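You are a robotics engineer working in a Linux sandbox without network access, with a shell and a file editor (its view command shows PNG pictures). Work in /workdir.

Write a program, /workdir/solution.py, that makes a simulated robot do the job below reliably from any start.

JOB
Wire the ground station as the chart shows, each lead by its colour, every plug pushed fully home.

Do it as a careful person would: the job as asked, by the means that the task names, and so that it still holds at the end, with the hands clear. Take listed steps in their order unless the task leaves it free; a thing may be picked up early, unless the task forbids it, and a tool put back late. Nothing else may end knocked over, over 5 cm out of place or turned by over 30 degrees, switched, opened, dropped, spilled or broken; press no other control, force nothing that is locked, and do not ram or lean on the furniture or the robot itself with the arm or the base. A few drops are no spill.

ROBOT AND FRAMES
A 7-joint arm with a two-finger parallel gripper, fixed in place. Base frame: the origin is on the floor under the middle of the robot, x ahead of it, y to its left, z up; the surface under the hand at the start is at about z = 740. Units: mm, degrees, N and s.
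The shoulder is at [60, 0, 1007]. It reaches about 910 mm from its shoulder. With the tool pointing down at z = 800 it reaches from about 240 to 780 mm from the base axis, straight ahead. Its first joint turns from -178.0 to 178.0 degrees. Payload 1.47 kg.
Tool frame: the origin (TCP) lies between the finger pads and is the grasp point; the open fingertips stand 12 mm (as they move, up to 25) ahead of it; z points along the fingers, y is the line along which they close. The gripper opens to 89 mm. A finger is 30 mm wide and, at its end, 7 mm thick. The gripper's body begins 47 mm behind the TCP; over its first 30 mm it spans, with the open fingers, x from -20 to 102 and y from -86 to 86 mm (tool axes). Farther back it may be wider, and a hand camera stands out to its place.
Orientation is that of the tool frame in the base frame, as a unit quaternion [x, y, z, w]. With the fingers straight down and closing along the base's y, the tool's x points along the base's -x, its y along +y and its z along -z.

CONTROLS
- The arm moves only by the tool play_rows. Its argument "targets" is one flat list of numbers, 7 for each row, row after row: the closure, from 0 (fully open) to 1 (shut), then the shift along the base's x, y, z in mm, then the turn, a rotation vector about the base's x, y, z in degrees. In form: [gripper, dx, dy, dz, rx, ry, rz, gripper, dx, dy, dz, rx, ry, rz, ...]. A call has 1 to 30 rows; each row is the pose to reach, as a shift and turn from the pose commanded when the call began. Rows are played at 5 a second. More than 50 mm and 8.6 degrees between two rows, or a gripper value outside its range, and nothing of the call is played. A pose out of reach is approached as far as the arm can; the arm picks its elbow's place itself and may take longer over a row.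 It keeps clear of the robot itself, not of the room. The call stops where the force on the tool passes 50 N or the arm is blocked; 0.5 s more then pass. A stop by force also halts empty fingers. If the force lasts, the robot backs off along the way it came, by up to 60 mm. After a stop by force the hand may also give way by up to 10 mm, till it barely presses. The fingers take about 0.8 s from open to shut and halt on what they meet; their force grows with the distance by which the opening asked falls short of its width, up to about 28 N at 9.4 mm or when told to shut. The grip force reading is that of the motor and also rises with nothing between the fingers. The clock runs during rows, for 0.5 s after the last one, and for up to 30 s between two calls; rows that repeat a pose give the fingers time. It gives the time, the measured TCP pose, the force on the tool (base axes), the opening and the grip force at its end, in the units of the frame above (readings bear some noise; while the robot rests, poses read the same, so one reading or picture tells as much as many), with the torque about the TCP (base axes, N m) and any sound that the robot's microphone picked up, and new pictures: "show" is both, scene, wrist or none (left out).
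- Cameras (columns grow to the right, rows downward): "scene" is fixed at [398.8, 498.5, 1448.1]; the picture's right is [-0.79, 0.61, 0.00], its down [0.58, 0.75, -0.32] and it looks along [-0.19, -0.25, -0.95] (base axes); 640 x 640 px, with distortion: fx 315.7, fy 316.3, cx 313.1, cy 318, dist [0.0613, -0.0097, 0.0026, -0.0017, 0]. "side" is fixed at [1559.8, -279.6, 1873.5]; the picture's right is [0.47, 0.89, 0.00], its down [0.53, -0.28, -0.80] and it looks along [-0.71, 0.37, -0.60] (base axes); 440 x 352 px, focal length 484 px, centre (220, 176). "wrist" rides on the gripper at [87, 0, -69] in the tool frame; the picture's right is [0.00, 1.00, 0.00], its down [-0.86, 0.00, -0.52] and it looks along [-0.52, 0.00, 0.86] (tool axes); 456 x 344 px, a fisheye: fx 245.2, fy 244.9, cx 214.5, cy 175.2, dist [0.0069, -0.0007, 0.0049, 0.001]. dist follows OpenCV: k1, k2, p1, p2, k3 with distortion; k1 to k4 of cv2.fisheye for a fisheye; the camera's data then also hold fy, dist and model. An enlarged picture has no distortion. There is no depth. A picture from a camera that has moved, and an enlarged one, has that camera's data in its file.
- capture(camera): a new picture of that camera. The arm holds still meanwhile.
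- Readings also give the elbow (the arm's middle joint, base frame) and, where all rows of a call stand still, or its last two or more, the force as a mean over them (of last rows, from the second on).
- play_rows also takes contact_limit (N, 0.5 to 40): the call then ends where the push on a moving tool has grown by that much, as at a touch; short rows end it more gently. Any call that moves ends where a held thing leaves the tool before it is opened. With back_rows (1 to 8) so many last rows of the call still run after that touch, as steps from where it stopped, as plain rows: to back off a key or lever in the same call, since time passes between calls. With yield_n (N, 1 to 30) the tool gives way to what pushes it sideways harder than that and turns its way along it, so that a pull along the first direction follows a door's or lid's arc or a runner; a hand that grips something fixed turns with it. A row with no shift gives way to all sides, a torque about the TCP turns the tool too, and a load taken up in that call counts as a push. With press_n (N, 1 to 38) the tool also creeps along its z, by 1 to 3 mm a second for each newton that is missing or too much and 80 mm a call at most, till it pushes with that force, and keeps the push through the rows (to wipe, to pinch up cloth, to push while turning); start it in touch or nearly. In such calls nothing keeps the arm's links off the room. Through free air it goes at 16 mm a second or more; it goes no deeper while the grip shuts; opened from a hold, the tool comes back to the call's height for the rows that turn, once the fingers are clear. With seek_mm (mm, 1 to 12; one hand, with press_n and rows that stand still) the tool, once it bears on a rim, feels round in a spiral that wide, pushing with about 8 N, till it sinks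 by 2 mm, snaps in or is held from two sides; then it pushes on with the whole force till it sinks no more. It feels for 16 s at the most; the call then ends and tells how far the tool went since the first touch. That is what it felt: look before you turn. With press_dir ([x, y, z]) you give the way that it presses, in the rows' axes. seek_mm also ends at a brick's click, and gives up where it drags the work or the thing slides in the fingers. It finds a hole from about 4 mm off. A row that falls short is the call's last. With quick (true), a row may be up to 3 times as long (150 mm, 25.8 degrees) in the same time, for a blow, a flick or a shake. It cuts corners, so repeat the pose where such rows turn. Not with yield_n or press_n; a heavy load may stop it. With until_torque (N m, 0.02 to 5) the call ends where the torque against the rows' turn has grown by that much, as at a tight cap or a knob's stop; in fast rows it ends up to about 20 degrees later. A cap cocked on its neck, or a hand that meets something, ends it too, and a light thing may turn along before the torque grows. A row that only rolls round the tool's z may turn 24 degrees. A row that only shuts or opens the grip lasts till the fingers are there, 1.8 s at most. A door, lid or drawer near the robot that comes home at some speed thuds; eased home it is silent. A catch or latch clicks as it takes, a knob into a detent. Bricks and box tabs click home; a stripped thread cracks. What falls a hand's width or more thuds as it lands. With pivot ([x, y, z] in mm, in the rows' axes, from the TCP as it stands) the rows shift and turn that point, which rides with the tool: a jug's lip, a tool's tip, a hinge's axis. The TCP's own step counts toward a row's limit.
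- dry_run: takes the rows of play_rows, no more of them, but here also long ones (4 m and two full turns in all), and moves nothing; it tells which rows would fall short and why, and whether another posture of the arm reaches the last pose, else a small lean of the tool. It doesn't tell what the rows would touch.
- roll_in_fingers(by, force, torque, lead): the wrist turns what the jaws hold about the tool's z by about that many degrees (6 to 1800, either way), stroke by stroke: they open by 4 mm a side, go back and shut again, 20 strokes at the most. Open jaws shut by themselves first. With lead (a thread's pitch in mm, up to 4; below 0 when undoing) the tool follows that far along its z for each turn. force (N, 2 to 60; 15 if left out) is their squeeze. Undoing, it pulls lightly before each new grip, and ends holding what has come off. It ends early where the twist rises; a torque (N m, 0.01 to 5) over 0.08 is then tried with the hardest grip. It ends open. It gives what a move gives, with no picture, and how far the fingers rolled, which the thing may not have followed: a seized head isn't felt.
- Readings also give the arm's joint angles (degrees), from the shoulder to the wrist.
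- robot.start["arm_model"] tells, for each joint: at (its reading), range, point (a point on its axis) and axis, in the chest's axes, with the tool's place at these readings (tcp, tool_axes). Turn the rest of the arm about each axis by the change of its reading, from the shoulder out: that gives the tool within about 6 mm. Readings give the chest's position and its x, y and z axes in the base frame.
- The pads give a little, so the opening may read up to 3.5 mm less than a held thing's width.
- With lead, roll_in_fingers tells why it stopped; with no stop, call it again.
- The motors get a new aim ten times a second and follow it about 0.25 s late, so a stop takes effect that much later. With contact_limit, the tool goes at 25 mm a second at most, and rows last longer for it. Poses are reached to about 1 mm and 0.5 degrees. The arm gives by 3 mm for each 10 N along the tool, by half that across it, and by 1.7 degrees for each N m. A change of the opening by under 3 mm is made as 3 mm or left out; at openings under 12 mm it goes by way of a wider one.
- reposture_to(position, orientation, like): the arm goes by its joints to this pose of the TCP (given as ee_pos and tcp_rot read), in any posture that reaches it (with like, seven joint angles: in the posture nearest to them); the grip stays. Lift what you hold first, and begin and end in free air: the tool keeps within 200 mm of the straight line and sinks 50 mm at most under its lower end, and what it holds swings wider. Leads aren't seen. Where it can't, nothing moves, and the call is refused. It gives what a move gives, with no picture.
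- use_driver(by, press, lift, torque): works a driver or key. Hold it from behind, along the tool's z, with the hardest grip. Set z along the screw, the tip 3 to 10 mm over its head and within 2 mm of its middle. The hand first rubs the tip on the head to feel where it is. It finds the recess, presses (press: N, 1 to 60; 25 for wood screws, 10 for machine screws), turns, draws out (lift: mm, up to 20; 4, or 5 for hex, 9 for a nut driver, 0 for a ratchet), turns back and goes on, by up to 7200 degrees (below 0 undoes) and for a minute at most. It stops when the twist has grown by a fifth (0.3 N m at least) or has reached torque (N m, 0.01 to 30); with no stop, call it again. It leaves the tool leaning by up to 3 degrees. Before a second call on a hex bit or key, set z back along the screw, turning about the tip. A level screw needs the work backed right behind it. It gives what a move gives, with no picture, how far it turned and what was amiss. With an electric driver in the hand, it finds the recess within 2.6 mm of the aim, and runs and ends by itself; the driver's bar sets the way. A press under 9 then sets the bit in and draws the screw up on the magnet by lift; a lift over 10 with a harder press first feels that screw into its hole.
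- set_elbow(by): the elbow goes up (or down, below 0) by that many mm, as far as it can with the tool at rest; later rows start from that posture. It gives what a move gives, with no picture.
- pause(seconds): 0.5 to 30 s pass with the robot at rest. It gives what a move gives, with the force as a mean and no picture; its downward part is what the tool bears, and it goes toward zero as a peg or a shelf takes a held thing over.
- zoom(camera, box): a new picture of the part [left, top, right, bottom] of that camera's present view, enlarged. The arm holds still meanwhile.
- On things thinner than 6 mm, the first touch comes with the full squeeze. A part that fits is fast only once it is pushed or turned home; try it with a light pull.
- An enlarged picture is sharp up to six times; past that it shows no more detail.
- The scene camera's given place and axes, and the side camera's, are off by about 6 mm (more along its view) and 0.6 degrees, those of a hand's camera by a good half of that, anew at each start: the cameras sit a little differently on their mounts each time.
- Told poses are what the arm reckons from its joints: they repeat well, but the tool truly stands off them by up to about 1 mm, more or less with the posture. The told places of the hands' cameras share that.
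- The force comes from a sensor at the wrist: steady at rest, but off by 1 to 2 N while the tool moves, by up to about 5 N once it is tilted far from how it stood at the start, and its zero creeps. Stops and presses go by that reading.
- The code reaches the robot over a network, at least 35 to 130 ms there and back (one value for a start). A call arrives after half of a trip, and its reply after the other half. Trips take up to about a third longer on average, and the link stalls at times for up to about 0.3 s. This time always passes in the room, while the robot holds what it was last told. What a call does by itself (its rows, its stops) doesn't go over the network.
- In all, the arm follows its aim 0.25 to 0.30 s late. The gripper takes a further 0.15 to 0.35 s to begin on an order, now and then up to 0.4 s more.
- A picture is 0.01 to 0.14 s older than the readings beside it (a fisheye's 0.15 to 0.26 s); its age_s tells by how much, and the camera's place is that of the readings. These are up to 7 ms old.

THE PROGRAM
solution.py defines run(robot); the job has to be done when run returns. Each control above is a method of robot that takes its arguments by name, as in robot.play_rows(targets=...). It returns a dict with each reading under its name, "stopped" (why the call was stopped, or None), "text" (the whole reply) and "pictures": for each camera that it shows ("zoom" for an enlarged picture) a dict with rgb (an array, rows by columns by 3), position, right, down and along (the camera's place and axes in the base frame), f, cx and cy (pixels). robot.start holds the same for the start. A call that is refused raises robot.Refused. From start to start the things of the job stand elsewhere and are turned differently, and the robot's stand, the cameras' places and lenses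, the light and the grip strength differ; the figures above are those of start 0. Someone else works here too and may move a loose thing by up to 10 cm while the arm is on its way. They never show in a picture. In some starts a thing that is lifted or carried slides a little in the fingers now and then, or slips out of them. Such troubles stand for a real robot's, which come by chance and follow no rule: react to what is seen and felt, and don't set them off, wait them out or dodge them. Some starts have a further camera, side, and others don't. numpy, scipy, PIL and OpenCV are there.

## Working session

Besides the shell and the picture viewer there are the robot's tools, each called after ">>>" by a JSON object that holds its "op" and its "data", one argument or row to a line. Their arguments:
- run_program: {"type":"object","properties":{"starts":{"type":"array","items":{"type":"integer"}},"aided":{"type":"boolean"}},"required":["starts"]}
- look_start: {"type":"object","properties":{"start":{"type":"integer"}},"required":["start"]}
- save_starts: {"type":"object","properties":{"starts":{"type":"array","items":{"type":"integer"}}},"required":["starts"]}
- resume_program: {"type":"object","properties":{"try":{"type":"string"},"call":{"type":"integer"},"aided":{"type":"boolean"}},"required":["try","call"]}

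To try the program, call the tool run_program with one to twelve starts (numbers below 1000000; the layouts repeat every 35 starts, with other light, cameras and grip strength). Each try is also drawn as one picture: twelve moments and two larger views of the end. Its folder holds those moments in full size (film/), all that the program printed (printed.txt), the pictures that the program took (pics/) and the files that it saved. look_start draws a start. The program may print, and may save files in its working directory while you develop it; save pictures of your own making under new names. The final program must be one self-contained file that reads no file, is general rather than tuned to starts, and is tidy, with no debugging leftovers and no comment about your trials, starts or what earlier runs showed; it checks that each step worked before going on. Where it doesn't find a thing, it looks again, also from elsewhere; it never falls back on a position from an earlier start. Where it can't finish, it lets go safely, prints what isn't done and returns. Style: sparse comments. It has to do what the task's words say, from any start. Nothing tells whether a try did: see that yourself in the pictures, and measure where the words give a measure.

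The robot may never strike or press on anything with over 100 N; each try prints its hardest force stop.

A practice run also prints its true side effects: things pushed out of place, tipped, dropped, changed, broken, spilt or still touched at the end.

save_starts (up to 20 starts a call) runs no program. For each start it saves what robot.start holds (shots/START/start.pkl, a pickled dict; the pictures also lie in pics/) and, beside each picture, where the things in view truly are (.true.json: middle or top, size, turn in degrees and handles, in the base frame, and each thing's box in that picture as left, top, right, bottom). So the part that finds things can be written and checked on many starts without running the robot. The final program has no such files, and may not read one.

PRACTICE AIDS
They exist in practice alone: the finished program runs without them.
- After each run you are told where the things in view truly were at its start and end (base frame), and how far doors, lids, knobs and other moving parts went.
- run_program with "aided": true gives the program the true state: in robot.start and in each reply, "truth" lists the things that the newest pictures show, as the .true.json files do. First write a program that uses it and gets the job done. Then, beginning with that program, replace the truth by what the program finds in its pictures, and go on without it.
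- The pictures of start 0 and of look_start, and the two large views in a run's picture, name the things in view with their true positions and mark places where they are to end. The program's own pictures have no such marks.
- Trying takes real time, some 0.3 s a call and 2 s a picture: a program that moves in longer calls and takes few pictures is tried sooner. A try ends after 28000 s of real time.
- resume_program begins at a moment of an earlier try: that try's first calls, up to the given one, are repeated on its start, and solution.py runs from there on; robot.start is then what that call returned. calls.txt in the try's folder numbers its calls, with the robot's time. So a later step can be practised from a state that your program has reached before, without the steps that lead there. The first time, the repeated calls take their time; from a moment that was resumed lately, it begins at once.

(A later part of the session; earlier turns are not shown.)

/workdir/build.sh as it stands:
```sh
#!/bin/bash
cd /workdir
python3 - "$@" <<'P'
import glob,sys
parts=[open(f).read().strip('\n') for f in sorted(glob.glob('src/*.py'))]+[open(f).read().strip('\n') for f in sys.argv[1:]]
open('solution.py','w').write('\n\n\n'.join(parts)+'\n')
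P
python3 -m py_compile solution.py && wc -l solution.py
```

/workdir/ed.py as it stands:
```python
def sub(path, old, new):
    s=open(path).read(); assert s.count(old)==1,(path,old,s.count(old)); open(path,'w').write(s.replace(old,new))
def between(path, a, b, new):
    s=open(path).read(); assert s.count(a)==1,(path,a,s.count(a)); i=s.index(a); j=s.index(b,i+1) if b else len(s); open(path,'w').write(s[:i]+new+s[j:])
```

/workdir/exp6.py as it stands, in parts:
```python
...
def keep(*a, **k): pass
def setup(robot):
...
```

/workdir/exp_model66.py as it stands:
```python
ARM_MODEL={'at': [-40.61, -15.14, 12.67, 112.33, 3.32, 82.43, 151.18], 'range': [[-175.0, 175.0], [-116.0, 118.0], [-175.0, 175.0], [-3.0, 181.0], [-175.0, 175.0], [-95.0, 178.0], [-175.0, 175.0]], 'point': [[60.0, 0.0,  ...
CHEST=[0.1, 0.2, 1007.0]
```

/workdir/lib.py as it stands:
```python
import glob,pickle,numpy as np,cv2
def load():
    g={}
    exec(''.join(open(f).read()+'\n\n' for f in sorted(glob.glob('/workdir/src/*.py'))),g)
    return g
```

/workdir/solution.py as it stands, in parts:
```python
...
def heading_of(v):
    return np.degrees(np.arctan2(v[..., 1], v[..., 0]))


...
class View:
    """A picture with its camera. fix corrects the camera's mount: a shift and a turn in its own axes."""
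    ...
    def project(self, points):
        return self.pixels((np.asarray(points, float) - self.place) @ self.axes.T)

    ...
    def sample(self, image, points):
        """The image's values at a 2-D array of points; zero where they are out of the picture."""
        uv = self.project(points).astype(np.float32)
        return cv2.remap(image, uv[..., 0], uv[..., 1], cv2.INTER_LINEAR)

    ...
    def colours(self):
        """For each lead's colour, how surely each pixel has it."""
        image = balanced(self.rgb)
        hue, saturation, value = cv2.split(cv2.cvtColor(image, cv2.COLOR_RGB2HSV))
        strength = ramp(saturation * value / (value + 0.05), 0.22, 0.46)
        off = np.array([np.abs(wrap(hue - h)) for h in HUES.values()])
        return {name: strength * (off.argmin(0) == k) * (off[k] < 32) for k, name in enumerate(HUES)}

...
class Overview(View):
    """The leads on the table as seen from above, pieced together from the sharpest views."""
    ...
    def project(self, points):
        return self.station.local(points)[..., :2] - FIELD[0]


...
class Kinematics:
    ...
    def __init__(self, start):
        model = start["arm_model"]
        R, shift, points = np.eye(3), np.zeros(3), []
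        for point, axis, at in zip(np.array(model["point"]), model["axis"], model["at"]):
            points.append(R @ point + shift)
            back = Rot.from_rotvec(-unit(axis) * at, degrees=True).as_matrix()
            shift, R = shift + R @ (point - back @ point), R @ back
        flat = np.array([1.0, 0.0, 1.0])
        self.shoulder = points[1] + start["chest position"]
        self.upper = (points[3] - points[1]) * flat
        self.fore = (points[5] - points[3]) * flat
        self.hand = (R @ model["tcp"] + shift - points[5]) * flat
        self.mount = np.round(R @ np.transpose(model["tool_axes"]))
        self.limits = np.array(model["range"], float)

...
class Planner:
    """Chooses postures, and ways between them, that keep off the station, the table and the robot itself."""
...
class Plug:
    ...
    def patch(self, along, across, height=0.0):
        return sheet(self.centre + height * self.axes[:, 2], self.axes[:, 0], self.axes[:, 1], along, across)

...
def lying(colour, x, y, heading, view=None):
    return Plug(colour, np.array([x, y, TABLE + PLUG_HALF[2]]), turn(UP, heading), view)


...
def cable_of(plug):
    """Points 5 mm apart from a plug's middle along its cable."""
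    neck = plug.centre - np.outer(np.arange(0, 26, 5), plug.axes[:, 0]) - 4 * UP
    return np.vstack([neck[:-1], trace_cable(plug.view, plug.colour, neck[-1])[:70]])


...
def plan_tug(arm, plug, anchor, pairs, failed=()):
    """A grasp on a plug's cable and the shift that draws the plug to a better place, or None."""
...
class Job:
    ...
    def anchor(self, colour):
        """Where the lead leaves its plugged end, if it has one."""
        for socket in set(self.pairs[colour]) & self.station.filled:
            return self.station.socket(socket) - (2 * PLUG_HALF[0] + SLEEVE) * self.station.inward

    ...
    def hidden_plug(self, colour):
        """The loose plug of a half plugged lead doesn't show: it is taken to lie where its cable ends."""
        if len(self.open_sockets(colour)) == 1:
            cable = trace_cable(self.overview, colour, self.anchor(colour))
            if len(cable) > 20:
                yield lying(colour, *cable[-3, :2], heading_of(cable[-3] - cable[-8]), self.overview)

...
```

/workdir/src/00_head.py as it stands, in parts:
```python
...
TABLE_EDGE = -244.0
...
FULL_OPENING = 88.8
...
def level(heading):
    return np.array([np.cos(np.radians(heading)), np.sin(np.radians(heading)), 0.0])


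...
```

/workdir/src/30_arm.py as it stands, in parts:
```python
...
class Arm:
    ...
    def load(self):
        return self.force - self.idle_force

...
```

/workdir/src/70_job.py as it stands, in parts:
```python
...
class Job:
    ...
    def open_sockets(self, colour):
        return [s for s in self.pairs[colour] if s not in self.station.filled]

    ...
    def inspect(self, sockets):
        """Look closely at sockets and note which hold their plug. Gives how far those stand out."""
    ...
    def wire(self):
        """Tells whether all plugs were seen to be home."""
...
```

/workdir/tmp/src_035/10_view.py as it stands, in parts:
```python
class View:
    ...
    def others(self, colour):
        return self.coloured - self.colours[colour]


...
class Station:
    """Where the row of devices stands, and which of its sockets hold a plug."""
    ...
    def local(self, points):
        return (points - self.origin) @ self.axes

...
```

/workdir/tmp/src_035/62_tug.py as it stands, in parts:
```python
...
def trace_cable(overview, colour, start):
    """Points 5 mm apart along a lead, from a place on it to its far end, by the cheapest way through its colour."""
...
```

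View /workdir/tmp/h237.png

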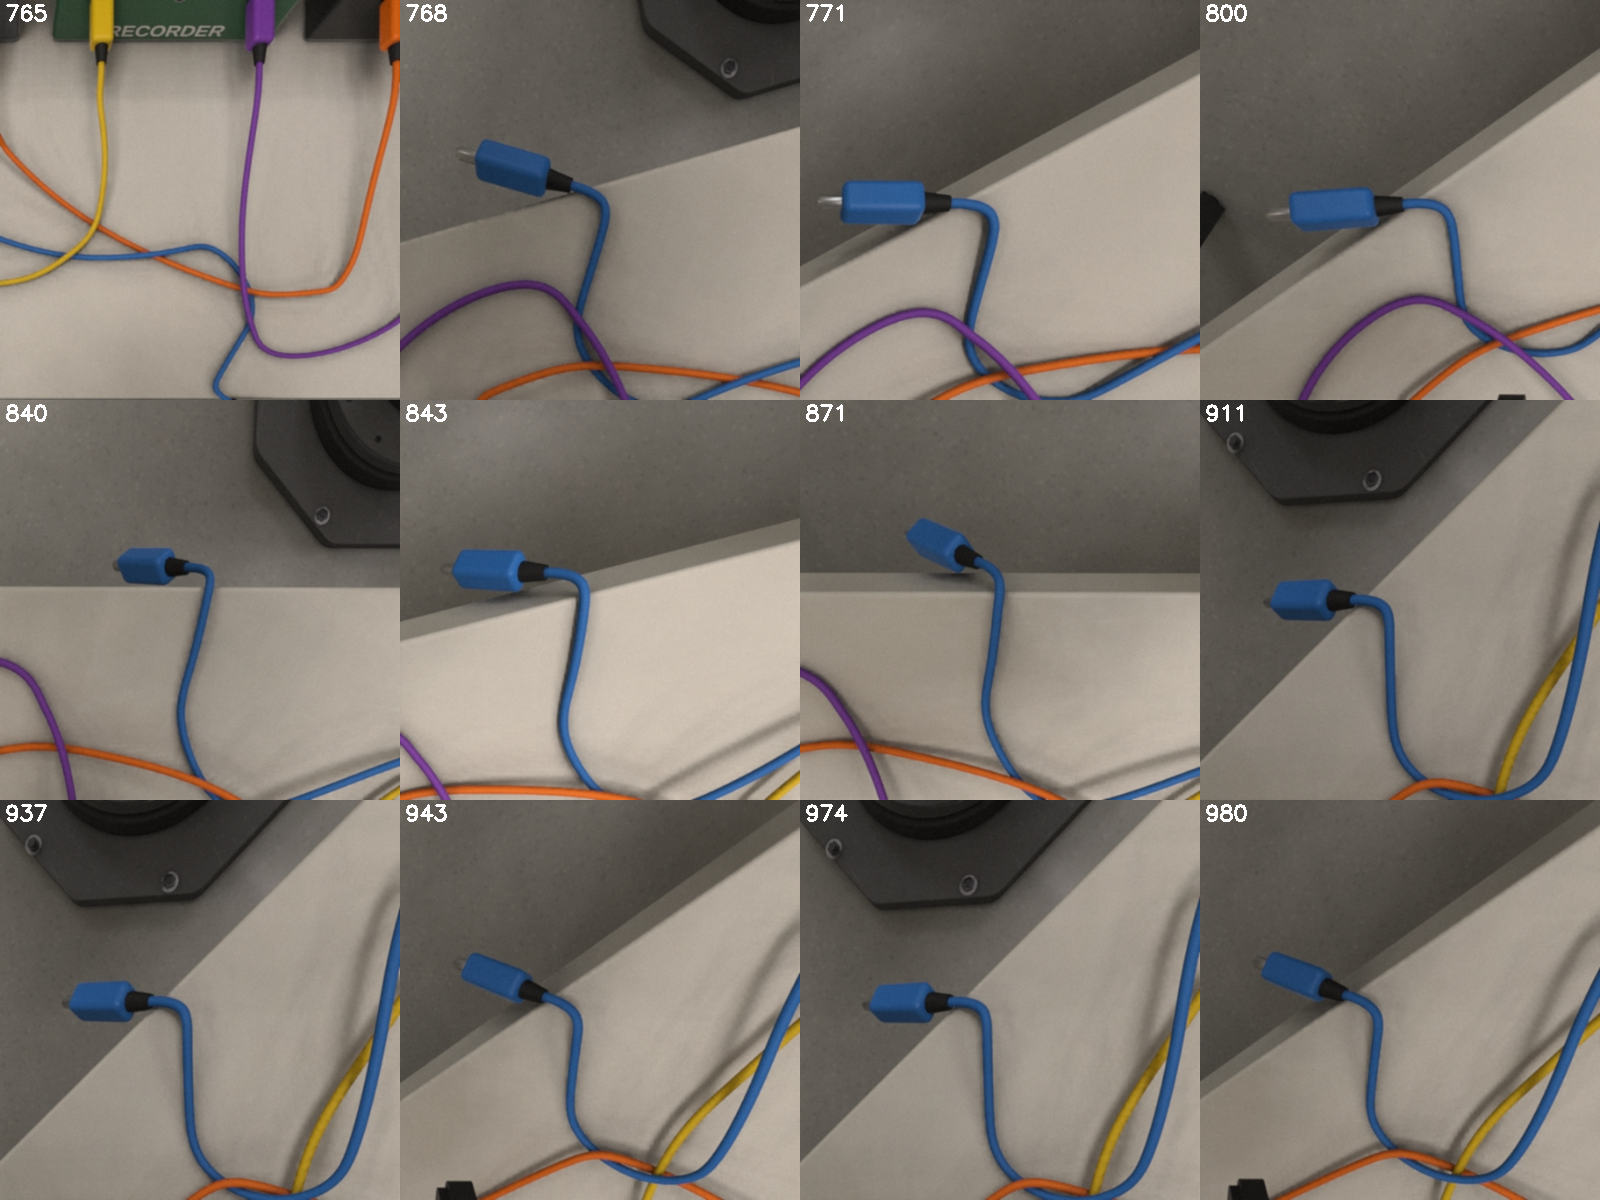

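```bash
cd /workdir && cat src/62_tug.py; python3 - <<'E'
import cv2,numpy as np
ids=[[803,846,874,918],[946,983,1012,1016]]
def im(n):
    i=cv2.imread(f'runs/040_start237/pics/{n}_zoom.png'); i=cv2.resize(i,(330,330)); cv2.putText(i,str(n),(5,20),0,0.7,(255,255,255),2); return i
def w(n):
    i=cv2.imread(f'runs/040_start237/pics/{n}_wrist.png'); i=cv2.resize(i,(440,332)); cv2.putText(i,str(n),(5,20),0,0.7,(255,255,255),2); return i
cv2.imwrite('tmp/h237b.png',np.vstack([np.hstack([im(n) for n in r]) for r in ids]+[np.hstack([w(n) for n in r]) for r in ((763,835,906),)]))
E
```

```text
def awkwardness(station, view, others, plug):
    """How hard it would be to take a plug that lay so."""
    x, y, _ = station.local(plug.centre)
    crowd = view.sample(others, plug.patch(np.arange(-36, 32, 2), np.arange(-26, 27, 2), -4)).sum() / 25
    far = max(np.linalg.norm(plug.centre[:2]) - 690, 330 - np.linalg.norm(plug.centre[:2]), 0)
    return 1.5 * crowd + 9 * ramp(y, -90, -35) + 9 * ramp(y, -195, -230) + 9 * ramp(abs(x - 70), 380, 440) + far / 30


def snared(station, pairs, plug, margin):
    """Whether a plug's way leads over a finished lead so far off that the two, once linked, would be drawn taut."""
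    own, x = np.mean([SOCKETS[s][2] for s in pairs[plug.colour]]), station.local(plug.centre)[0]
    loops = [[SOCKETS[s][2] for s in pair] for pair in pairs.values() if station.filled.issuperset(pair)]
    legs = [leg for loop in loops if abs(own - np.mean(loop)) > TAUT for leg in loop]
    return any(min(x, own) - margin < leg < max(x, own) + margin for leg in legs)


def trace_cable(overview, colour, start):
    """Points 5 mm apart along a lead, from a place on it to its far end, by the cheapest way through its colour."""
    station = overview.station
    own, coloured = (cv2.blur(image, (3, 3))[::2, ::2] for image in (overview.colours[colour], overview.coloured))
    places = sheet([0, 0, 3], [1, 0, 0], [0, 1, 0], *map(np.arange, *FIELD))[::2, ::2].reshape(-1, 3)
    index, toll = np.arange(own.size).reshape(own.shape), 1 / (0.08 + np.minimum(3 * own, 1) + 0.25 * coloured).ravel()
    first = np.linalg.norm(places - station.local(start), axis=1).argmin()

    def spread_from_first(a, b, toll):
        tolls = np.linalg.norm(places[a] - places[b], axis=1) * (toll[a] + toll[b]) / 2
        return sparse.csgraph.dijkstra(sparse.csr_matrix((tolls, (a, b)), (own.size, own.size)), directed=False,
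                                       indices=first, return_predecessors=True, limit=3 * LEAD_LENGTH)

    cells = np.r_[index[:, :-1].flat, index[:-1].flat, index[:-1, :-1].flat, index[:-1, 1:].flat]
    neighbours = np.r_[index[:, 1:].flat, index[1:].flat, index[1:, 1:].flat, index[1:, :-1].flat]
    _, before = spread_from_first(cells, neighbours, toll)
    lengths, _ = spread_from_first(np.flatnonzero(before >= 0), before[before >= 0], np.ones(own.size))
    on_lead = (own.ravel() > 0.4) & (lengths < LEAD_LENGTH + 70) & (places[:, 1] > TABLE_EDGE) & (places[:, 1] < -8)
    way = [np.argmax(np.where(on_lead, lengths, -1)) if on_lead.any() else first]
    while way[-1] != first:
        way.append(before[way[-1]])
    way = ndimage.gaussian_filter1d(places[way[::-1]], 3, axis=0, mode="nearest")
    run = np.r_[0, np.linalg.norm(np.diff(way, axis=0), axis=1).cumsum()]
    return station.base(np.transpose([np.interp(np.arange(0, run[-1] + 1, 5), run, x) for x in way.T]))


def cable_of(plug):
    """Points 5 mm apart from a plug's middle along its cable."""
    neck = plug.centre - np.outer(np.arange(0, 26, 5), plug.axes[:, 0]) - 4 * UP
    return np.vstack([neck[:-1], trace_cable(plug.view, plug.colour, neck[-1])[:70]])


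def dragged(chain, shift):
    """Where the joints of a chain end up when its first one is moved."""
    chain, links = chain.copy(), np.linalg.norm(np.diff(chain, axis=0), axis=1)
    for _ in range(8):
        chain[0] += shift / 8
        for k, link in enumerate(links):
            chain[k + 1] = chain[k] + link * unit(chain[k + 1] - chain[k])
    return chain


def cable_grasp(arm, spot, shift):
    """Upright fingers round a cable, if they have room there and where the shift takes them; else None."""
    options = []
    for skew in (0, 180):
        grasp = Grasp(spot, Style(0, 0, skew, 4.5, 0), width=6.5)
        room = arm.planner.station.distance(grasp.hand + np.multiply.outer([0, 0.5, 1], shift)[:, None]).min()
        strains = [arm.planner.postures(p, grasp.R, 4)[1] for p in (grasp.hover, grasp.p + shift)] if room > 4 else [[]]
        if all(map(len, strains)):
            grasp.cost = max(s[0] for s in strains) / 3
            options.append(grasp)
    return min(options, key=lambda grasp: grasp.cost, default=None)


def plan_tug(arm, plug, anchor, pairs, failed=()):
    """A grasp on a plug's cable and the shift that draws the plug to a better place, or None."""
    station, view, cable = arm.planner.station, plug.view, cable_of(plug)
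    others, options = view.others(plug.colour), []
    for k in range(9, len(cable) - 4, 2):
        back = heading_of(cable[k + 3] - cable[k - 3])
        spot = lying(plug.colour, *cable[k][:2], back + 180, view)
        crowd = view.sample(others, spot.patch(np.arange(-18, 19), np.arange(-15, 16), -4)).sum() / 100
        if crowd > 0.8 or station.local(spot.centre)[1] < TABLE_EDGE + 8:
            continue
        cost = 5 * crowd + k / 25 + 4 * sum(np.linalg.norm(spot.centre - place) < 25 for place in failed)
        chain, tether = cable[np.linspace(k, 0, k // 11 + 2).round().astype(int)], LEAD_LENGTH - 20 - 5 * k
        for angle, length in itertools.product((0, 25, -25, 50, -50, 75, -75), range(40, 221, 20)):
            shift = length * level(back + angle)
            end = cable[k] + shift
            if not TABLE_EDGE + 20 < station.local(end)[1] < -65:
                continue
            if anchor is not None and np.linalg.norm(end - anchor) > max(tether, np.linalg.norm(cable[k] - anchor)):
                continue
            *_, before, last = dragged(chain, shift)
            swept = view.sample(others, sheet(cable[k], level(back + angle), UP, np.arange(length + 15), [0])).sum()
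            after = lying(plug.colour, *last[:2], heading_of(last - before))
            prospect = awkwardness(station, view, others, after) + 10 * snared(station, pairs, after, 25)
            options.append((cost + prospect + swept / 10 + length / 120 + (angle / 70) ** 2, spot, shift))
    for cost, spot, shift in sorted(options, key=lambda o: o[0])[:300]:
        grasp = cable_grasp(arm, spot, shift)
        if grasp:
            grasp.cost += cost
            return grasp, shift


def centred(spot, view):
    """A spot on a cable, set right by a closer view; None if the cable isn't there."""
    options = [lying(spot.colour, *(spot.centre + side * spot.axes[:, 1])[:2], spot.heading + swing, view)
               for side in np.arange(-12, 12.5) for swing in range(-24, 25, 4)]
    fills = [view.sample(view.colours[spot.colour], o.patch(np.arange(-18, 19, 3), (-2, -1, 0, 1, 2), -4)).mean()
             for o in options]
    return options[np.argmax(fills)] if max(fills) > 0.4 else None
```

View /workdir/tmp/h237b.png

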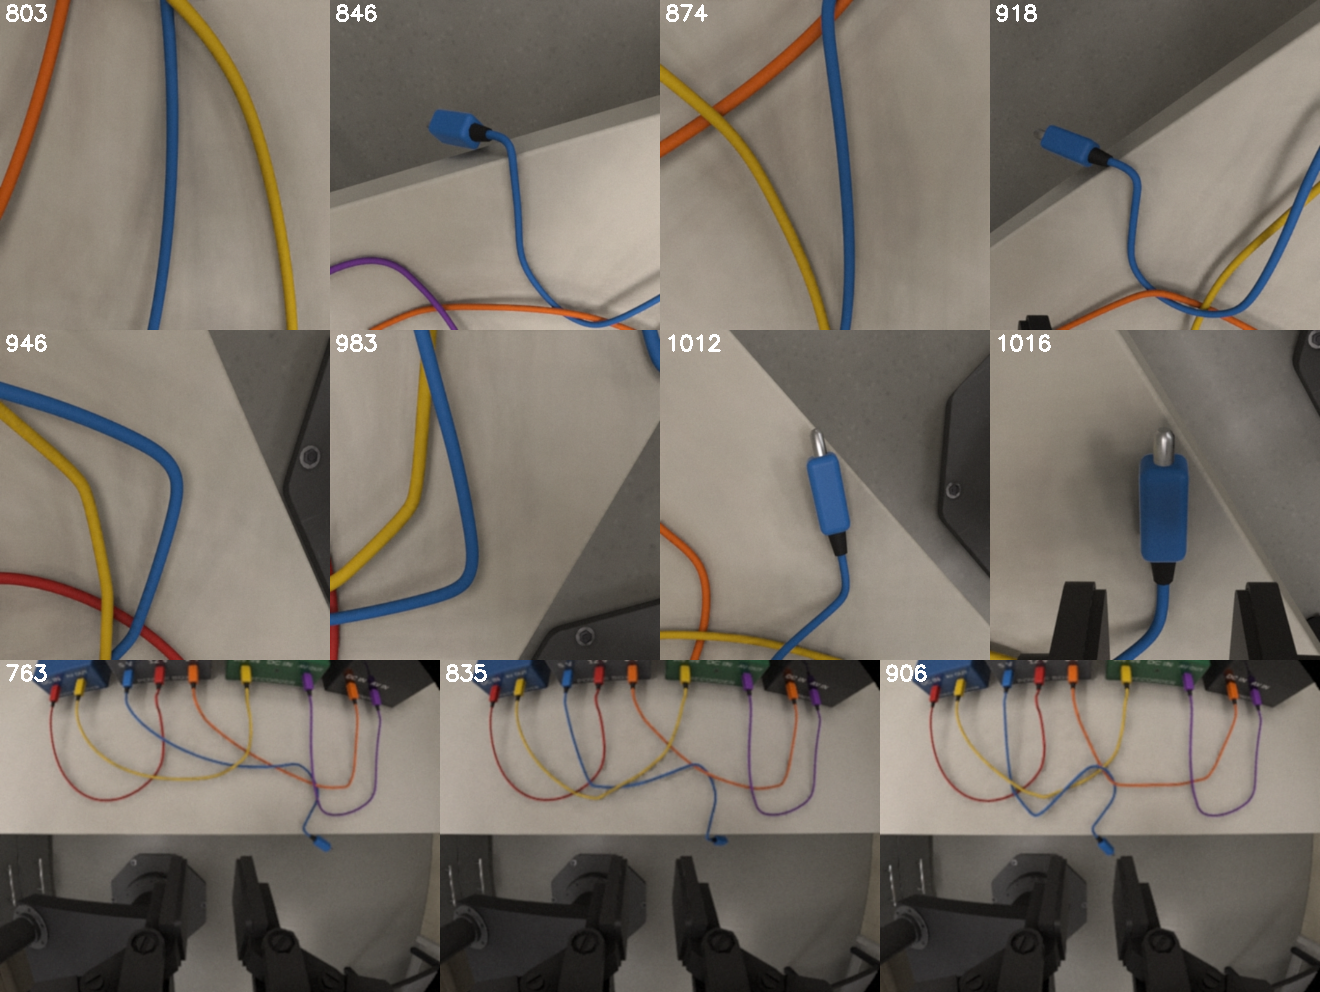

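```bash
cd /workdir && python3 - <<'E'
import glob,pickle
from ed import *
L=[l.split() for l in open('runs/040_start237/calls.txt') if l[0].isdigit()]
pics=sorted((f for f in glob.glob('runs/040_start237/pics/*.png')),key=lambda f:int(f.split('/')[-1].split('_')[0]))
pics=[f.split('/')[-1] for f in pics if not f.split('/')[-1].startswith('000')]
calls=[l[0] for l in L if l[3] in('zoom','capture')]
print(len(pics),len(calls),[(p,c) for p,c in zip(pics,calls) if p[:3] in('753','778','825','850')])
print([' '.join(l[::3]) for l in L if 705<=int(l[0])<=712])
for t,k in pickle.load(open('runs/041_start237/log.pkl','rb')):
    if t=='survey': last=k
print(last['fix'].round(3).tolist(),last['station'])
sub('src/62_tug.py','''    others, options = view.others(plug.colour), []
    for k in range(9''','''    others, options = view.others(plug.colour), []
    # A plug at the table's edge only slides along it unless its cable is taken close by.
    remoteness = 0.04 if station.local(plug.centre)[1] > TABLE_EDGE + 25 else 0.25
    for k in range(9''')
sub('src/62_tug.py','cost = 5 * crowd + k / 25 + ','cost = 5 * crowd + remoteness * k + ')
E
```

```text
282 282 [('753_wrist.png', '696'), ('778_wrist.png', '721'), ('825_wrist.png', '766'), ('850_wrist.png', '791')]
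['705 pause', '706 capture', '707 zoom', '708 zoom', '709 reposture_to', '710 pause', '711 zoom', '712 reposture_to']
[-2.285, 1.026, 11.518, -0.075, -0.079, 0.175] (np.float64(158.96175644712233), np.float64(589.9256860599088), np.float64(90.08596264816877), {0, 2, 3, 4, 5, 6, 7, 8, 9})
```

```bash
cd /workdir && cat > exp8.py <<'E'
def trace(*a):
    if str(a[0]).startswith(("===", "tug", "TROUBLE", "hidden", "close", "CAUGHT", "tried", "reseat", "lay")): print(*a, flush=True)
def run(robot):
    fake, arm, st = setup(robot)
    arm.closure = 1 - 22 / FULL_OPENING
    arm.fix = np.array([-2.285, 1.026, 11.518, -0.075, -0.079, 0.175])
    st = arm.planner.station = Station(158.96, 589.93, 90.086); st.filled = set(range(10)) - {6}
    job = Job(arm, st, {"red": [0, 3], "yellow": [1, 5], "blue": [2, 6], "orange": [4, 8], "purple": [7, 9]})
    job.snap_forces = {s: 18 for s in st.filled}
    print(job.wire())
E
./build.sh exp_model66.py exp6.py exp8.py
```

```text
1926 solution.py
```

>>> {"op": "resume_program", "data": {
  "try": "040_start237",
  "call": 695
}}

```text
start 237: the program ran to its end; ended at 1841 s after 470 calls; force stops 0; side effects: none; picture: runs/051_start237/film.png
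truly, at the start (base frame, mm): red lead middle [175.0, 379.0, 743.0]; red plug middle [-68.0, 373.0, 746.0], turned 92.0 degrees; red plug middle [418.0, 385.0, 746.0], turned -89.0 degrees; yellow lead middle [324.0, 428.0, 743.0]; yellow plug middle [80.0, 408.0, 746.0], turned 95.0 degrees; yellow plug middle [568.0, 447.0, 746.0], turned -86.0 degrees; blue lead middle [316.0, 543.0, 743.0]; blue plug middle [73.0, 553.0, 746.0], turned 88.0 degrees; blue plug middle [558.0, 534.0, 746.0], turned -92.0 degrees; orange lead middle [228.0, 565.0, 743.0]; orange plug middle [-15.0, 567.0, 746.0], turned 90.0 degrees; orange plug middle [471.0, 563.0, 746.0], turned -90.0 degrees; purple lead middle [145.0, 533.0, 743.0]; purple plug middle [-99.0, 557.0, 746.0], turned 85.0 degrees; purple plug middle [389.0, 510.0, 746.0], turned -96.0 degrees
truly, at the end (base frame, mm): red lead middle [81.0, 461.0, 758.0]; red plug middle [-20.0, 575.0, 780.0], turned 0.0 degrees; red plug middle [160.0, 574.0, 780.0], turned 0.0 degrees; yellow lead middle [168.0, 464.0, 758.0]; yellow plug middle [30.0, 577.0, 780.0], turned 0.0 degrees; yellow plug middle [284.0, 577.0, 780.0], turned 0.0 degrees; blue lead middle [232.0, 474.0, 777.0]; blue plug middle [112.0, 574.0, 780.0], turned -180.0 degrees; blue plug middle [332.0, 575.0, 779.0], turned -87.0 degrees; orange lead middle [330.0, 466.0, 754.0]; orange plug middle [208.0, 575.0, 779.0], turned 0.0 degrees; orange plug middle [461.0, 575.0, 780.0], turned -1.0 degrees; purple lead middle [439.0, 451.0, 760.0]; purple plug middle [380.0, 577.0, 780.0], turned 0.0 degrees; purple plug middle [512.0, 577.0, 780.0], turned 0.0 degrees
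. ]
=== next blue 6
TROUBLE the blue plug is no longer there
hidden plug blue [ 213.8 -231.     3. ]
=== next blue 6
close None None
tug plan (np.float64(15.4), array([  74.2, -139.4]), array([-117.9,  -75.4]))
tug spot (array([  74.2, -139.4,    6.5]), np.float64(0.0))
tug ended stopped in row 6: the force on the tool changed by as much as was asked; the commanded pose now lies on the row's line, as far along as the tool got 2.8
CAUGHT [ -11.9 -191.9  103.6] [-1.   2.3 -1.2]
hidden plug blue [ 165.5 -226.9    3. ]
=== next blue 6
TROUBLE the blue plug is no longer there
hidden plug blue [ 166.1 -226.8    3. ]
=== next blue 6
close None None
tug plan (np.float64(7.1), array([ 108.6, -162.2]), array([-90.6, -42.4]))
tug spot (array([ 109.4, -164. ,    6.5]), np.float64(0.0))
tug ended None 2.4
hidden plug blue [ 120.4 -227.1    3. ]
=== next blue 6
TROUBLE the blue plug is no longer there
hidden plug blue [ 120.  -227.2    3. ]
=== next blue 6
close None None
tug plan (np.float64(18.9), array([ -40. , -136.8]), array([-114.9,   34.6]))
tug spot (array([ -45. , -136.6,    6.5]), np.float64(0.0))
tug ended stopped in row 4: the force on the tool changed by as much as was asked; the commanded pose now lies on the row's line, as far along as the tool got 2.8
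CAUGHT [-105.6 -114.6   96.9] [ 1.6  1.7 -1.2]
hidden plug blue [ 114.8 -230.1    3. ]
=== next blue 6
close None None
tug plan (np.float64(11.2), array([  67.3, -155.5]), array([-71.8, -35.2]))
tug spot (array([  67.3, -155.5,    6.5]), np.float64(0.0))
tug ended None 2.4
CAUGHT [  -3.6 -188.3  107.4] [ 0.8  1.4 -1.8]
hidden plug blue [  79.2 -227.2    3. ]
=== next blue 6
TROUBLE the blue plug is no longer there
hidden plug blue [  78.3 -228.2    3. ]
=== next blue 6
close None None
tug plan (np.float64(11.0), array([  54.6, -158. ]), array([-157.5,   87.1]))
tug spot None
TROUBLE the cable can't be taken there
hidden plug blue [  77.9 -229.3    3. ]
=== next blue 6
close None None
tug plan (np.float64(11.7), array([  25.2, -167.8]), array([-64.8,  47. ]))
tug spot (array([  22.3, -156.2,    6.5]), np.float64(0.01))
tug ended None 2.0
CAUGHT [ -42.  -109.   224.8] [ 0.   0.9 -2.8]
=== next blue 6
close [-1.3 -0.4  0. ] ((10, 0, 0, 0, 0), np.float64(0.5), 'clutter', np.float64(0.11), 'bite', 181)
tried 0 0 left 11.7 force 0 0 [ -0.6 -11.7   1.6]
tried 0 1.8 left 11.5 force 0 0 [ -0.8 -11.4   2.6]
tried 0 -1.8 left 2.3 force 0 1 [-0.1 -2.3 -4.2]
reseat 4 -1.1449843555883845 [ 1.2 -2.7 -3. ] 12.8 False
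True
```

```bash
cd /workdir && cat base.py | head -20; grep -n "def " lib.py cam.py | head; cat runs/051_start237/pics/$(ls runs/051_start237/pics | grep wrist.json | head -1); echo; ls runs/051_start237/pics | grep png | sort -n | head -60 | tr '\n' ' '; grep -n "^class Overview" -A32 src/*.py | cut -d- -f3-
```

```text
import numpy as np, cv2, pickle
from scipy.spatial.transform import Rotation as Rot

def unit(v):
    v=np.asarray(v,float); return v/np.linalg.norm(v)

def tool_R(heading, tilt):
    """heading: yaw (deg) of the tool's +x; tilt: lean of z toward the heading."""
    h=np.radians(heading); t=np.radians(tilt)
    f=np.array([np.cos(h),np.sin(h),0]); up=np.array([0,0,1.])
    z=f*np.sin(t)-up*np.cos(t); x=f*np.cos(t)+up*np.sin(t)
    return np.column_stack([x,np.cross(z,x),z])

class Arm:
    def __init__(s,robot):
        s.r=robot; s.grip=0.; s.take(robot.start); s.log=[]
    def take(s,rep):
        s.last=rep; s.p=np.array(rep['ee_pos'],float); s.R=Rot.from_quat(rep['tcp_rot']).as_matrix(); return rep
    def go(s,p,R=None,grip=None,step=45,astep=8,hold=1,**kw):
        R=s.R if R is None else R
lib.py:2:def load():
cam.py:3:    def __init__(s,pic):
cam.py:8:    def proj(s,P):
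cam.py:19:    def ray(s,uv):
cam.py:31:    def hit(s,uv,p0,n):
cam.py:34:    def rect(s,o,u,v,w,h):
cam.py:38:def tri(cams,uvs):
{"position": [9.4, 469.8, 1100.0], "right": [1.0, -0.0007, -0.0015], "down": [-0.0001, -0.9598, 0.2808], "along": [-0.0016, -0.2808, -0.9598], "f": 245.2, "cx": 214.5, "cy": 175.2, "fy": 244.9, "dist": [0.0069, -0.0007, 0.0049, 0.001], "model": "fisheye", "age_s": 0.178}
754_wrist.png 757_wrist.png 758_zoom.png 759_zoom.png 762_wrist.png 763_zoom.png 764_zoom.png 767_wrist.png 768_zoom.png 769_zoom.png 772_zoom.png 775_zoom.png 778_zoom.png 782_wrist.png 783_zoom.png 784_zoom.png 788_wrist.png 789_zoom.png 790_zoom.png 793_wrist.png 794_zoom.png 795_zoom.png 798_zoom.png 801_zoom.png 804_zoom.png 807_zoom.png 829_wrist.png 830_zoom.png 831_zoom.png 834_wrist.png 835_zoom.png 836_zoom.png 839_wrist.png 840_zoom.png 841_zoom.png 844_zoom.png 847_zoom.png 850_zoom.png 854_wrist.png 855_zoom.png 856_zoom.png 859_wrist.png 860_zoom.png 861_zoom.png 864_wrist.png 865_zoom.png 866_zoom.png 869_zoom.png 872_zoom.png 876_zoom.png 879_zoom.png 896_wrist.png 897_zoom.png 898_zoom.png 901_wrist.png 902_zoom.png 903_zoom.png 906_wrist.png 907_zoom.png 908_zoom.png src/10_view.py:58:class Overview(View):
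    """The leads on the table as seen from above, pieced together from the sharpest views."""

    def __init__(self, station, views):
        self.station = station
        grid = station.base(sheet([0, 0, 3], [1, 0, 0], [0, 1, 0], *map(np.arange, *FIELD)))
        sharpest, images = np.zeros(grid.shape[:2]), np.zeros((*grid.shape[:2], len(HUES)), np.float32)
        for view in views:
            layers = np.dstack([*view.colours.values(), np.ones_like(view.coloured)])
            *colours, inside = view.sample(layers, grid).transpose(2, 0, 1)
            sharpness = (inside > 0.99) * view.focal[0] / np.linalg.norm(grid - view.place, axis=-1)
            images[sharpness > sharpest] = np.dstack(colours)[sharpness > sharpest]
            sharpest = np.maximum(sharpest, sharpness)
        self.colours = dict(zip(HUES, images.transpose(2, 0, 1).copy()))

    def project(self, points):
        return self.station.local(points)[..., :2] - FIELD[0]


def sheet(origin, across, down, columns, rows):
    """Points of a flat grid, rows by columns."""
    return (np.asarray(origin, float) + np.multiply.outer(np.asarray(rows, float), down)[:, None]
            + np.multiply.outer(np.asarray(columns, float), across)[None])


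def white_of(rgb):
    """The colour of the picture's bright, plain surfaces."""
    px = rgb[::3, ::3].reshape(-1, 3).astype(np.float32) + 1
    top = px.max(1)
    plain = (px.min(1) > 0.55 * top) & (top < 253)
    if plain.sum() < 50:
        return np.full(3, top.max(), np.float32)
    px = px[plain]
```

```bash
cd /workdir && cat > tmp/t52.py <<'E'
import sys,json,glob; sys.path.insert(0,'/workdir')
import numpy as np, cv2
import solution as S
from solution import *
np.set_printoptions(precision=1,suppress=True,linewidth=200)
def pic(d,n):
    f=glob.glob(f'{d}/pics/{n}_*.png')[0]; p=json.load(open(f[:-4]+'.json')); p['rgb']=cv2.imread(f)[...,::-1].copy(); return p
fix=np.array([-2.285, 1.026, 11.518, -0.075, -0.079, 0.175])
st=Station(158.96,589.93,90.086); st.filled=set(range(10))-{6}
pairs={"red": [0, 3], "yellow": [1, 5], "blue": [2, 6], "orange": [4, 8], "purple": [7, 9]}
class A: pass
arm=A(); arm.planner=Planner({'arm_model':ARM_MODEL,'chest position':CHEST}); arm.planner.station=st
out=[]
for d,ns in (('runs/051_start237',(757,758,759,762,763,764)),('runs/051_start237',(829,830,831,834,835,836)),('runs/051_start237',(896,897,898,901,902,903)),('runs/040_start237',(825,826,827,830,831,832)),('runs/040_start237',(896,897,898,901,902,903))):
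    job=Job(arm,st,pairs); ov=job.overview=Overview(st,[View(pic(d,n),fix) for n in ns])
    plug=next(job.hidden_plug('blue')); cable=cable_of(plug); others=ov.others('blue')
    im=np.full((*others.shape,3),255,np.uint8); im[others>0.3]=(120,120,120); im[ov.colours['blue']>0.3]=(255,0,0)
    cr=[]
    for k in range(4,22):
        back=heading_of(cable[k+3]-cable[k-3]); spot=lying('blue',*cable[k][:2],back+180,ov)
        cr.append(ov.sample(others, spot.patch(np.arange(-18, 19), np.arange(-15, 16), -4)).sum() / 100)
    for u in ov.project(cable): cv2.circle(im,tuple(int(x) for x in u),1,(0,0,255),-1)
    t=plan_tug(arm,plug,job.anchor('blue'),pairs)
    print(st.local(plug.centre)[:2],round(plug.heading-90),np.round(cr,1), t and (round(t[0].cost,1),st.local(t[0].plug.centre)[:2],(t[1]@st.axes)[:2]))
    a,b=ov.project(np.array([t[0].plug.centre,t[0].plug.centre+t[1]])).astype(int); cv2.arrowedLine(im,tuple(map(int,a)),tuple(map(int,b)),(0,160,0),1)
    out.append(im[::-1][90:,380:800])
out.append(out[-1]*0)
cv2.imwrite('tmp/t52.png',np.vstack([np.hstack(out[:3]),np.hstack(out[3:])]))
E
python3 tmp/t52.py
```

```text
hidden plug blue [ 213.8 -231.1    3. ]
[ 213.8 -231.1] -207 [0.4 1.  1.2 1.4 1.8 2.7 2.6 2.5 2.5 2.6 2.6 2.3 2.1 2.  1.6 1.3 1.2 1.4] (np.float64(15.5), array([  74.2, -139.4]), array([-118. ,  -75.4]))
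hidden plug blue [ 165.5 -226.9    3. ]
[ 165.5 -226.9] -196 [0.  0.  0.  0.1 0.7 1.1 1.4 1.6 1.9 1.8 1.6 1.4 1.2 1.2 1.4 1.4 1.2 0.9] (np.float64(7.1), array([ 108.4, -162.1]), array([-90.9, -41.7]))
hidden plug blue [ 120.4 -227.1    3. ]
[ 120.4 -227.1] -203 [0.  0.  0.  0.6 1.2 1.4 1.6 1.7 1.8 1.4 1.2 1.2 1.3 1.5 1.6 1.7 1.8 1.8] (np.float64(18.9), array([ -40. , -136.9]), array([-115.1,   33.9]))
hidden plug blue [ 158.5 -230.8    3. ]
[ 158.5 -230.8] -194 [0.  0.  0.  0.  0.  0.6 1.  1.3 1.5 1.7 1.8 1.7 1.4 1.2 1.2 1.3 1.4 1.2] (np.float64(6.7), array([ 165.7, -183.7]), array([-18.5, 118.6]))
hidden plug blue [  78.1 -229.3    3. ]
[  78.1 -229.3] -218 [0.  0.  0.  0.  0.1 1.2 1.3 1.4 1.5 1.6 1.3 1.9 2.2 2.3 2.3 1.9 1.8 1.2] (np.float64(16.5), array([  22.6, -215.3]), array([-104.1,  121.5]))
```

View /workdir/tmp/t52.png

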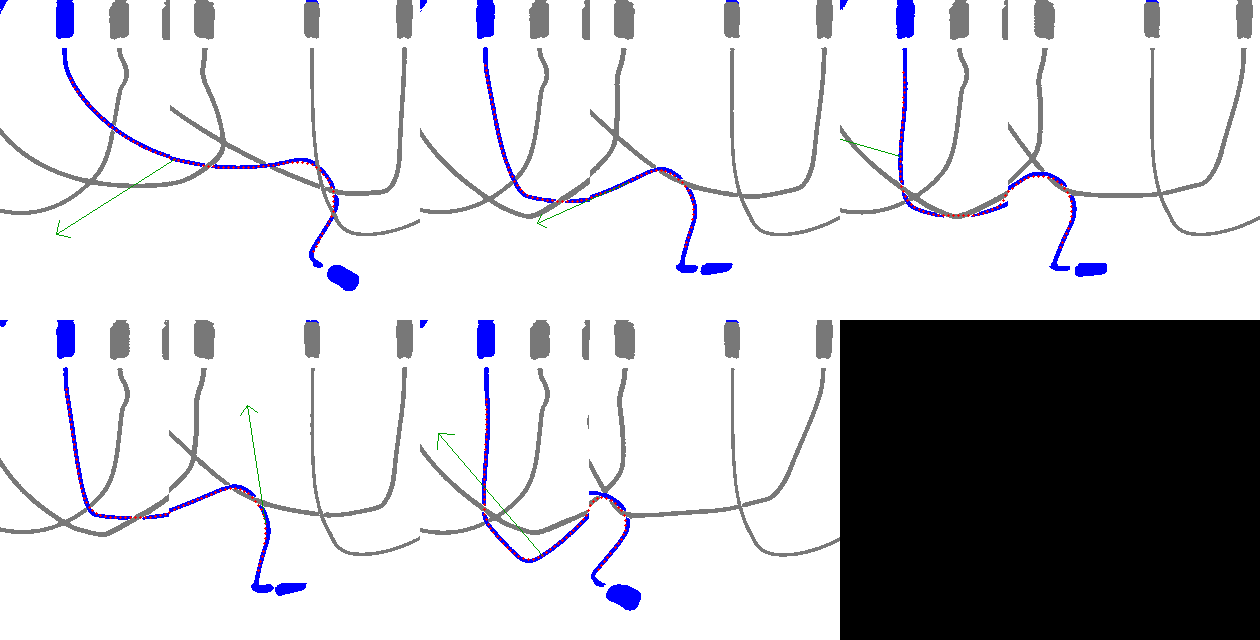

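```bash
cd /workdir && python3 - <<'E'
from ed import *
between('src/70_job.py','    def hidden_plug(self','    def inspect(self','''    def hidden_plug(self, colour):
        """The loose plug of a half plugged lead doesn't show: it lies where its cable ends, or hangs off the table."""
        if len(self.open_sockets(colour)) == 1:
            cable = trace_cable(self.overview, colour, self.anchor(colour))
            if len(cable) > 20:
                heading = heading_of(cable[-3] - cable[-8])
                beyond = 25 if self.station.local(cable[-1])[1] < TABLE_EDGE + 12 else -10
                trace("hidden plug", colour, self.station.local(cable[-1]), beyond)
                yield lying(colour, *(cable[-1] + beyond * level(heading))[:2], heading, self.overview)

''')
E
./build.sh exp_model66.py exp6.py exp8.py && python3 tmp/t52.py | cut -c1-220
```

```text
1928 solution.py
hidden plug blue [ 216.1 -239.6    3. ] 25
[ 204.9 -261.9] -207 [0.  0.  0.  0.  0.  0.  0.3 0.6 1.  1.2 1.4 1.6 2.7 2.6 2.5 2.5 2.6 2.6] (np.float64(4.5), array([ 218.8, -218.9]), array([-75.3,  65.8]))
hidden plug blue [ 162.6 -236.5    3. ] 25
[ 155.5 -260.5] -196 [0.  0.  0.  0.  0.  0.  0.  0.  0.  0.  0.1 0.7 1.1 1.3 1.6 1.8 1.8 1.7] (np.float64(4.6), array([ 169.2, -214.6]), array([-85.4,  52. ]))
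hidden plug blue [ 116.6 -236.4    3. ] 25
[ 106.7 -259.4] -203 [0.  0.  0.  0.  0.  0.  0.  0.  0.  0.  0.6 1.2 1.4 1.6 1.7 1.8 1.4 1.2] (np.float64(3.9), array([ 125.7, -215.5]), array([ 53.5, 129.4]))
hidden plug blue [ 155.3 -239.6    3. ] 25
[ 149.  -263.8] -194 [0.  0.  0.  0.  0.  0.  0.  0.  0.  0.  0.  0.  0.6 1.  1.3 1.5 1.7 1.8] (np.float64(4.2), array([ 161.7, -218.3]), array([-47. ,  64.8]))
hidden plug blue [  77.  -238.7    3. ] 25
[  61.4 -258.3] -218 [0.  0.  0.  0.  0.  0.  0.  0.  0.  0.  0.  0.2 1.2 1.3 1.4 1.5 1.6 1.3] (np.float64(4.2), array([  86.1, -218.9]), array([ 98.7, 125.9]))
```

>>> {"op": "resume_program", "data": {
  "try": "040_start237",
  "call": 695
}}

```text
start 237: the program ran to its end; ended at 1395 s after 198 calls; force stops 0; side effects: none; picture: runs/052_start237/film.png
truly, at the start (base frame, mm): red lead middle [175.0, 379.0, 743.0]; red plug middle [-68.0, 373.0, 746.0], turned 92.0 degrees; red plug middle [418.0, 385.0, 746.0], turned -89.0 degrees; yellow lead middle [324.0, 428.0, 743.0]; yellow plug middle [80.0, 408.0, 746.0], turned 95.0 degrees; yellow plug middle [568.0, 447.0, 746.0], turned -86.0 degrees; blue lead middle [316.0, 543.0, 743.0]; blue plug middle [73.0, 553.0, 746.0], turned 88.0 degrees; blue plug middle [558.0, 534.0, 746.0], turned -92.0 degrees; orange lead middle [228.0, 565.0, 743.0]; orange plug middle [-15.0, 567.0, 746.0], turned 90.0 degrees; orange plug middle [471.0, 563.0, 746.0], turned -90.0 degrees; purple lead middle [145.0, 533.0, 743.0]; purple plug middle [-99.0, 557.0, 746.0], turned 85.0 degrees; purple plug middle [389.0, 510.0, 746.0], turned -96.0 degrees
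truly, at the end (base frame, mm): red lead middle [80.0, 460.0, 758.0]; red plug middle [-20.0, 575.0, 780.0], turned 0.0 degrees; red plug middle [160.0, 574.0, 780.0], turned 0.0 degrees; yellow lead middle [168.0, 467.0, 759.0]; yellow plug middle [30.0, 577.0, 780.0], turned 0.0 degrees; yellow plug middle [284.0, 577.0, 780.0], turned 0.0 degrees; blue lead middle [216.0, 503.0, 760.0]; blue plug middle [112.0, 575.0, 780.0], turned 180.0 degrees; blue plug middle [332.0, 575.0, 780.0], turned 165.0 degrees; orange lead middle [358.0, 503.0, 760.0]; orange plug middle [208.0, 575.0, 780.0], turned 0.0 degrees; orange plug middle [462.0, 575.0, 780.0], turned 0.0 degrees; purple lead middle [445.0, 450.0, 760.0]; purple plug middle [380.0, 577.0, 780.0], turned 0.0 degrees; purple plug middle [512.0, 577.0, 780.0], turned 0.0 degrees
hidden plug blue [ 214.4 -236.1    3. ] 25
=== next blue 6
TROUBLE the blue plug is no longer there
hidden plug blue [ 214.4 -236.1    3. ] 25
=== next blue 6
close None None
tug plan (np.float64(5.9), array([ 221.1, -215.5]), array([-55.9, 149.9]))
tug spot (array([ 221.1, -215.5,    6.5]), np.float64(0.0))
tug ended None 3.2
=== next blue 6
close [1.1 2.3 0. ] ((10, 0, 0, 0, 0), np.float64(1.4), 'clutter', np.float64(0.34), 'bite', 181)
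TROUBLE the fingers didn't shut on what they were to take
=== next blue 6
close [2.1 2.3 0. ] ((10, 0, 0, 0, 4), np.float64(1.5), 'clutter', np.float64(0.04), 'bite', 89)
tried 0 0 left 2.4 force 0 1 [ 0.3 -2.5 -2.8]
reseat 4 0.3286244107825045 [ 1.1 -2.3 -4.2] 13.2 False
True
```

```bash
cd /workdir && sed -i 's/\[1\] < TABLE_EDGE + 12 else -10/[1] < TABLE_EDGE + 18 else -10/' src/70_job.py && python3 final.py && md5sum solution.py && cp solution.py tmp/final_053.py && grep -c "trace(\|keep(\|open(" solution.py
```

```text
1833 lines; long: 0 []
4c32aa3d5762482b521b52f77aaf44ab  solution.py
0
```

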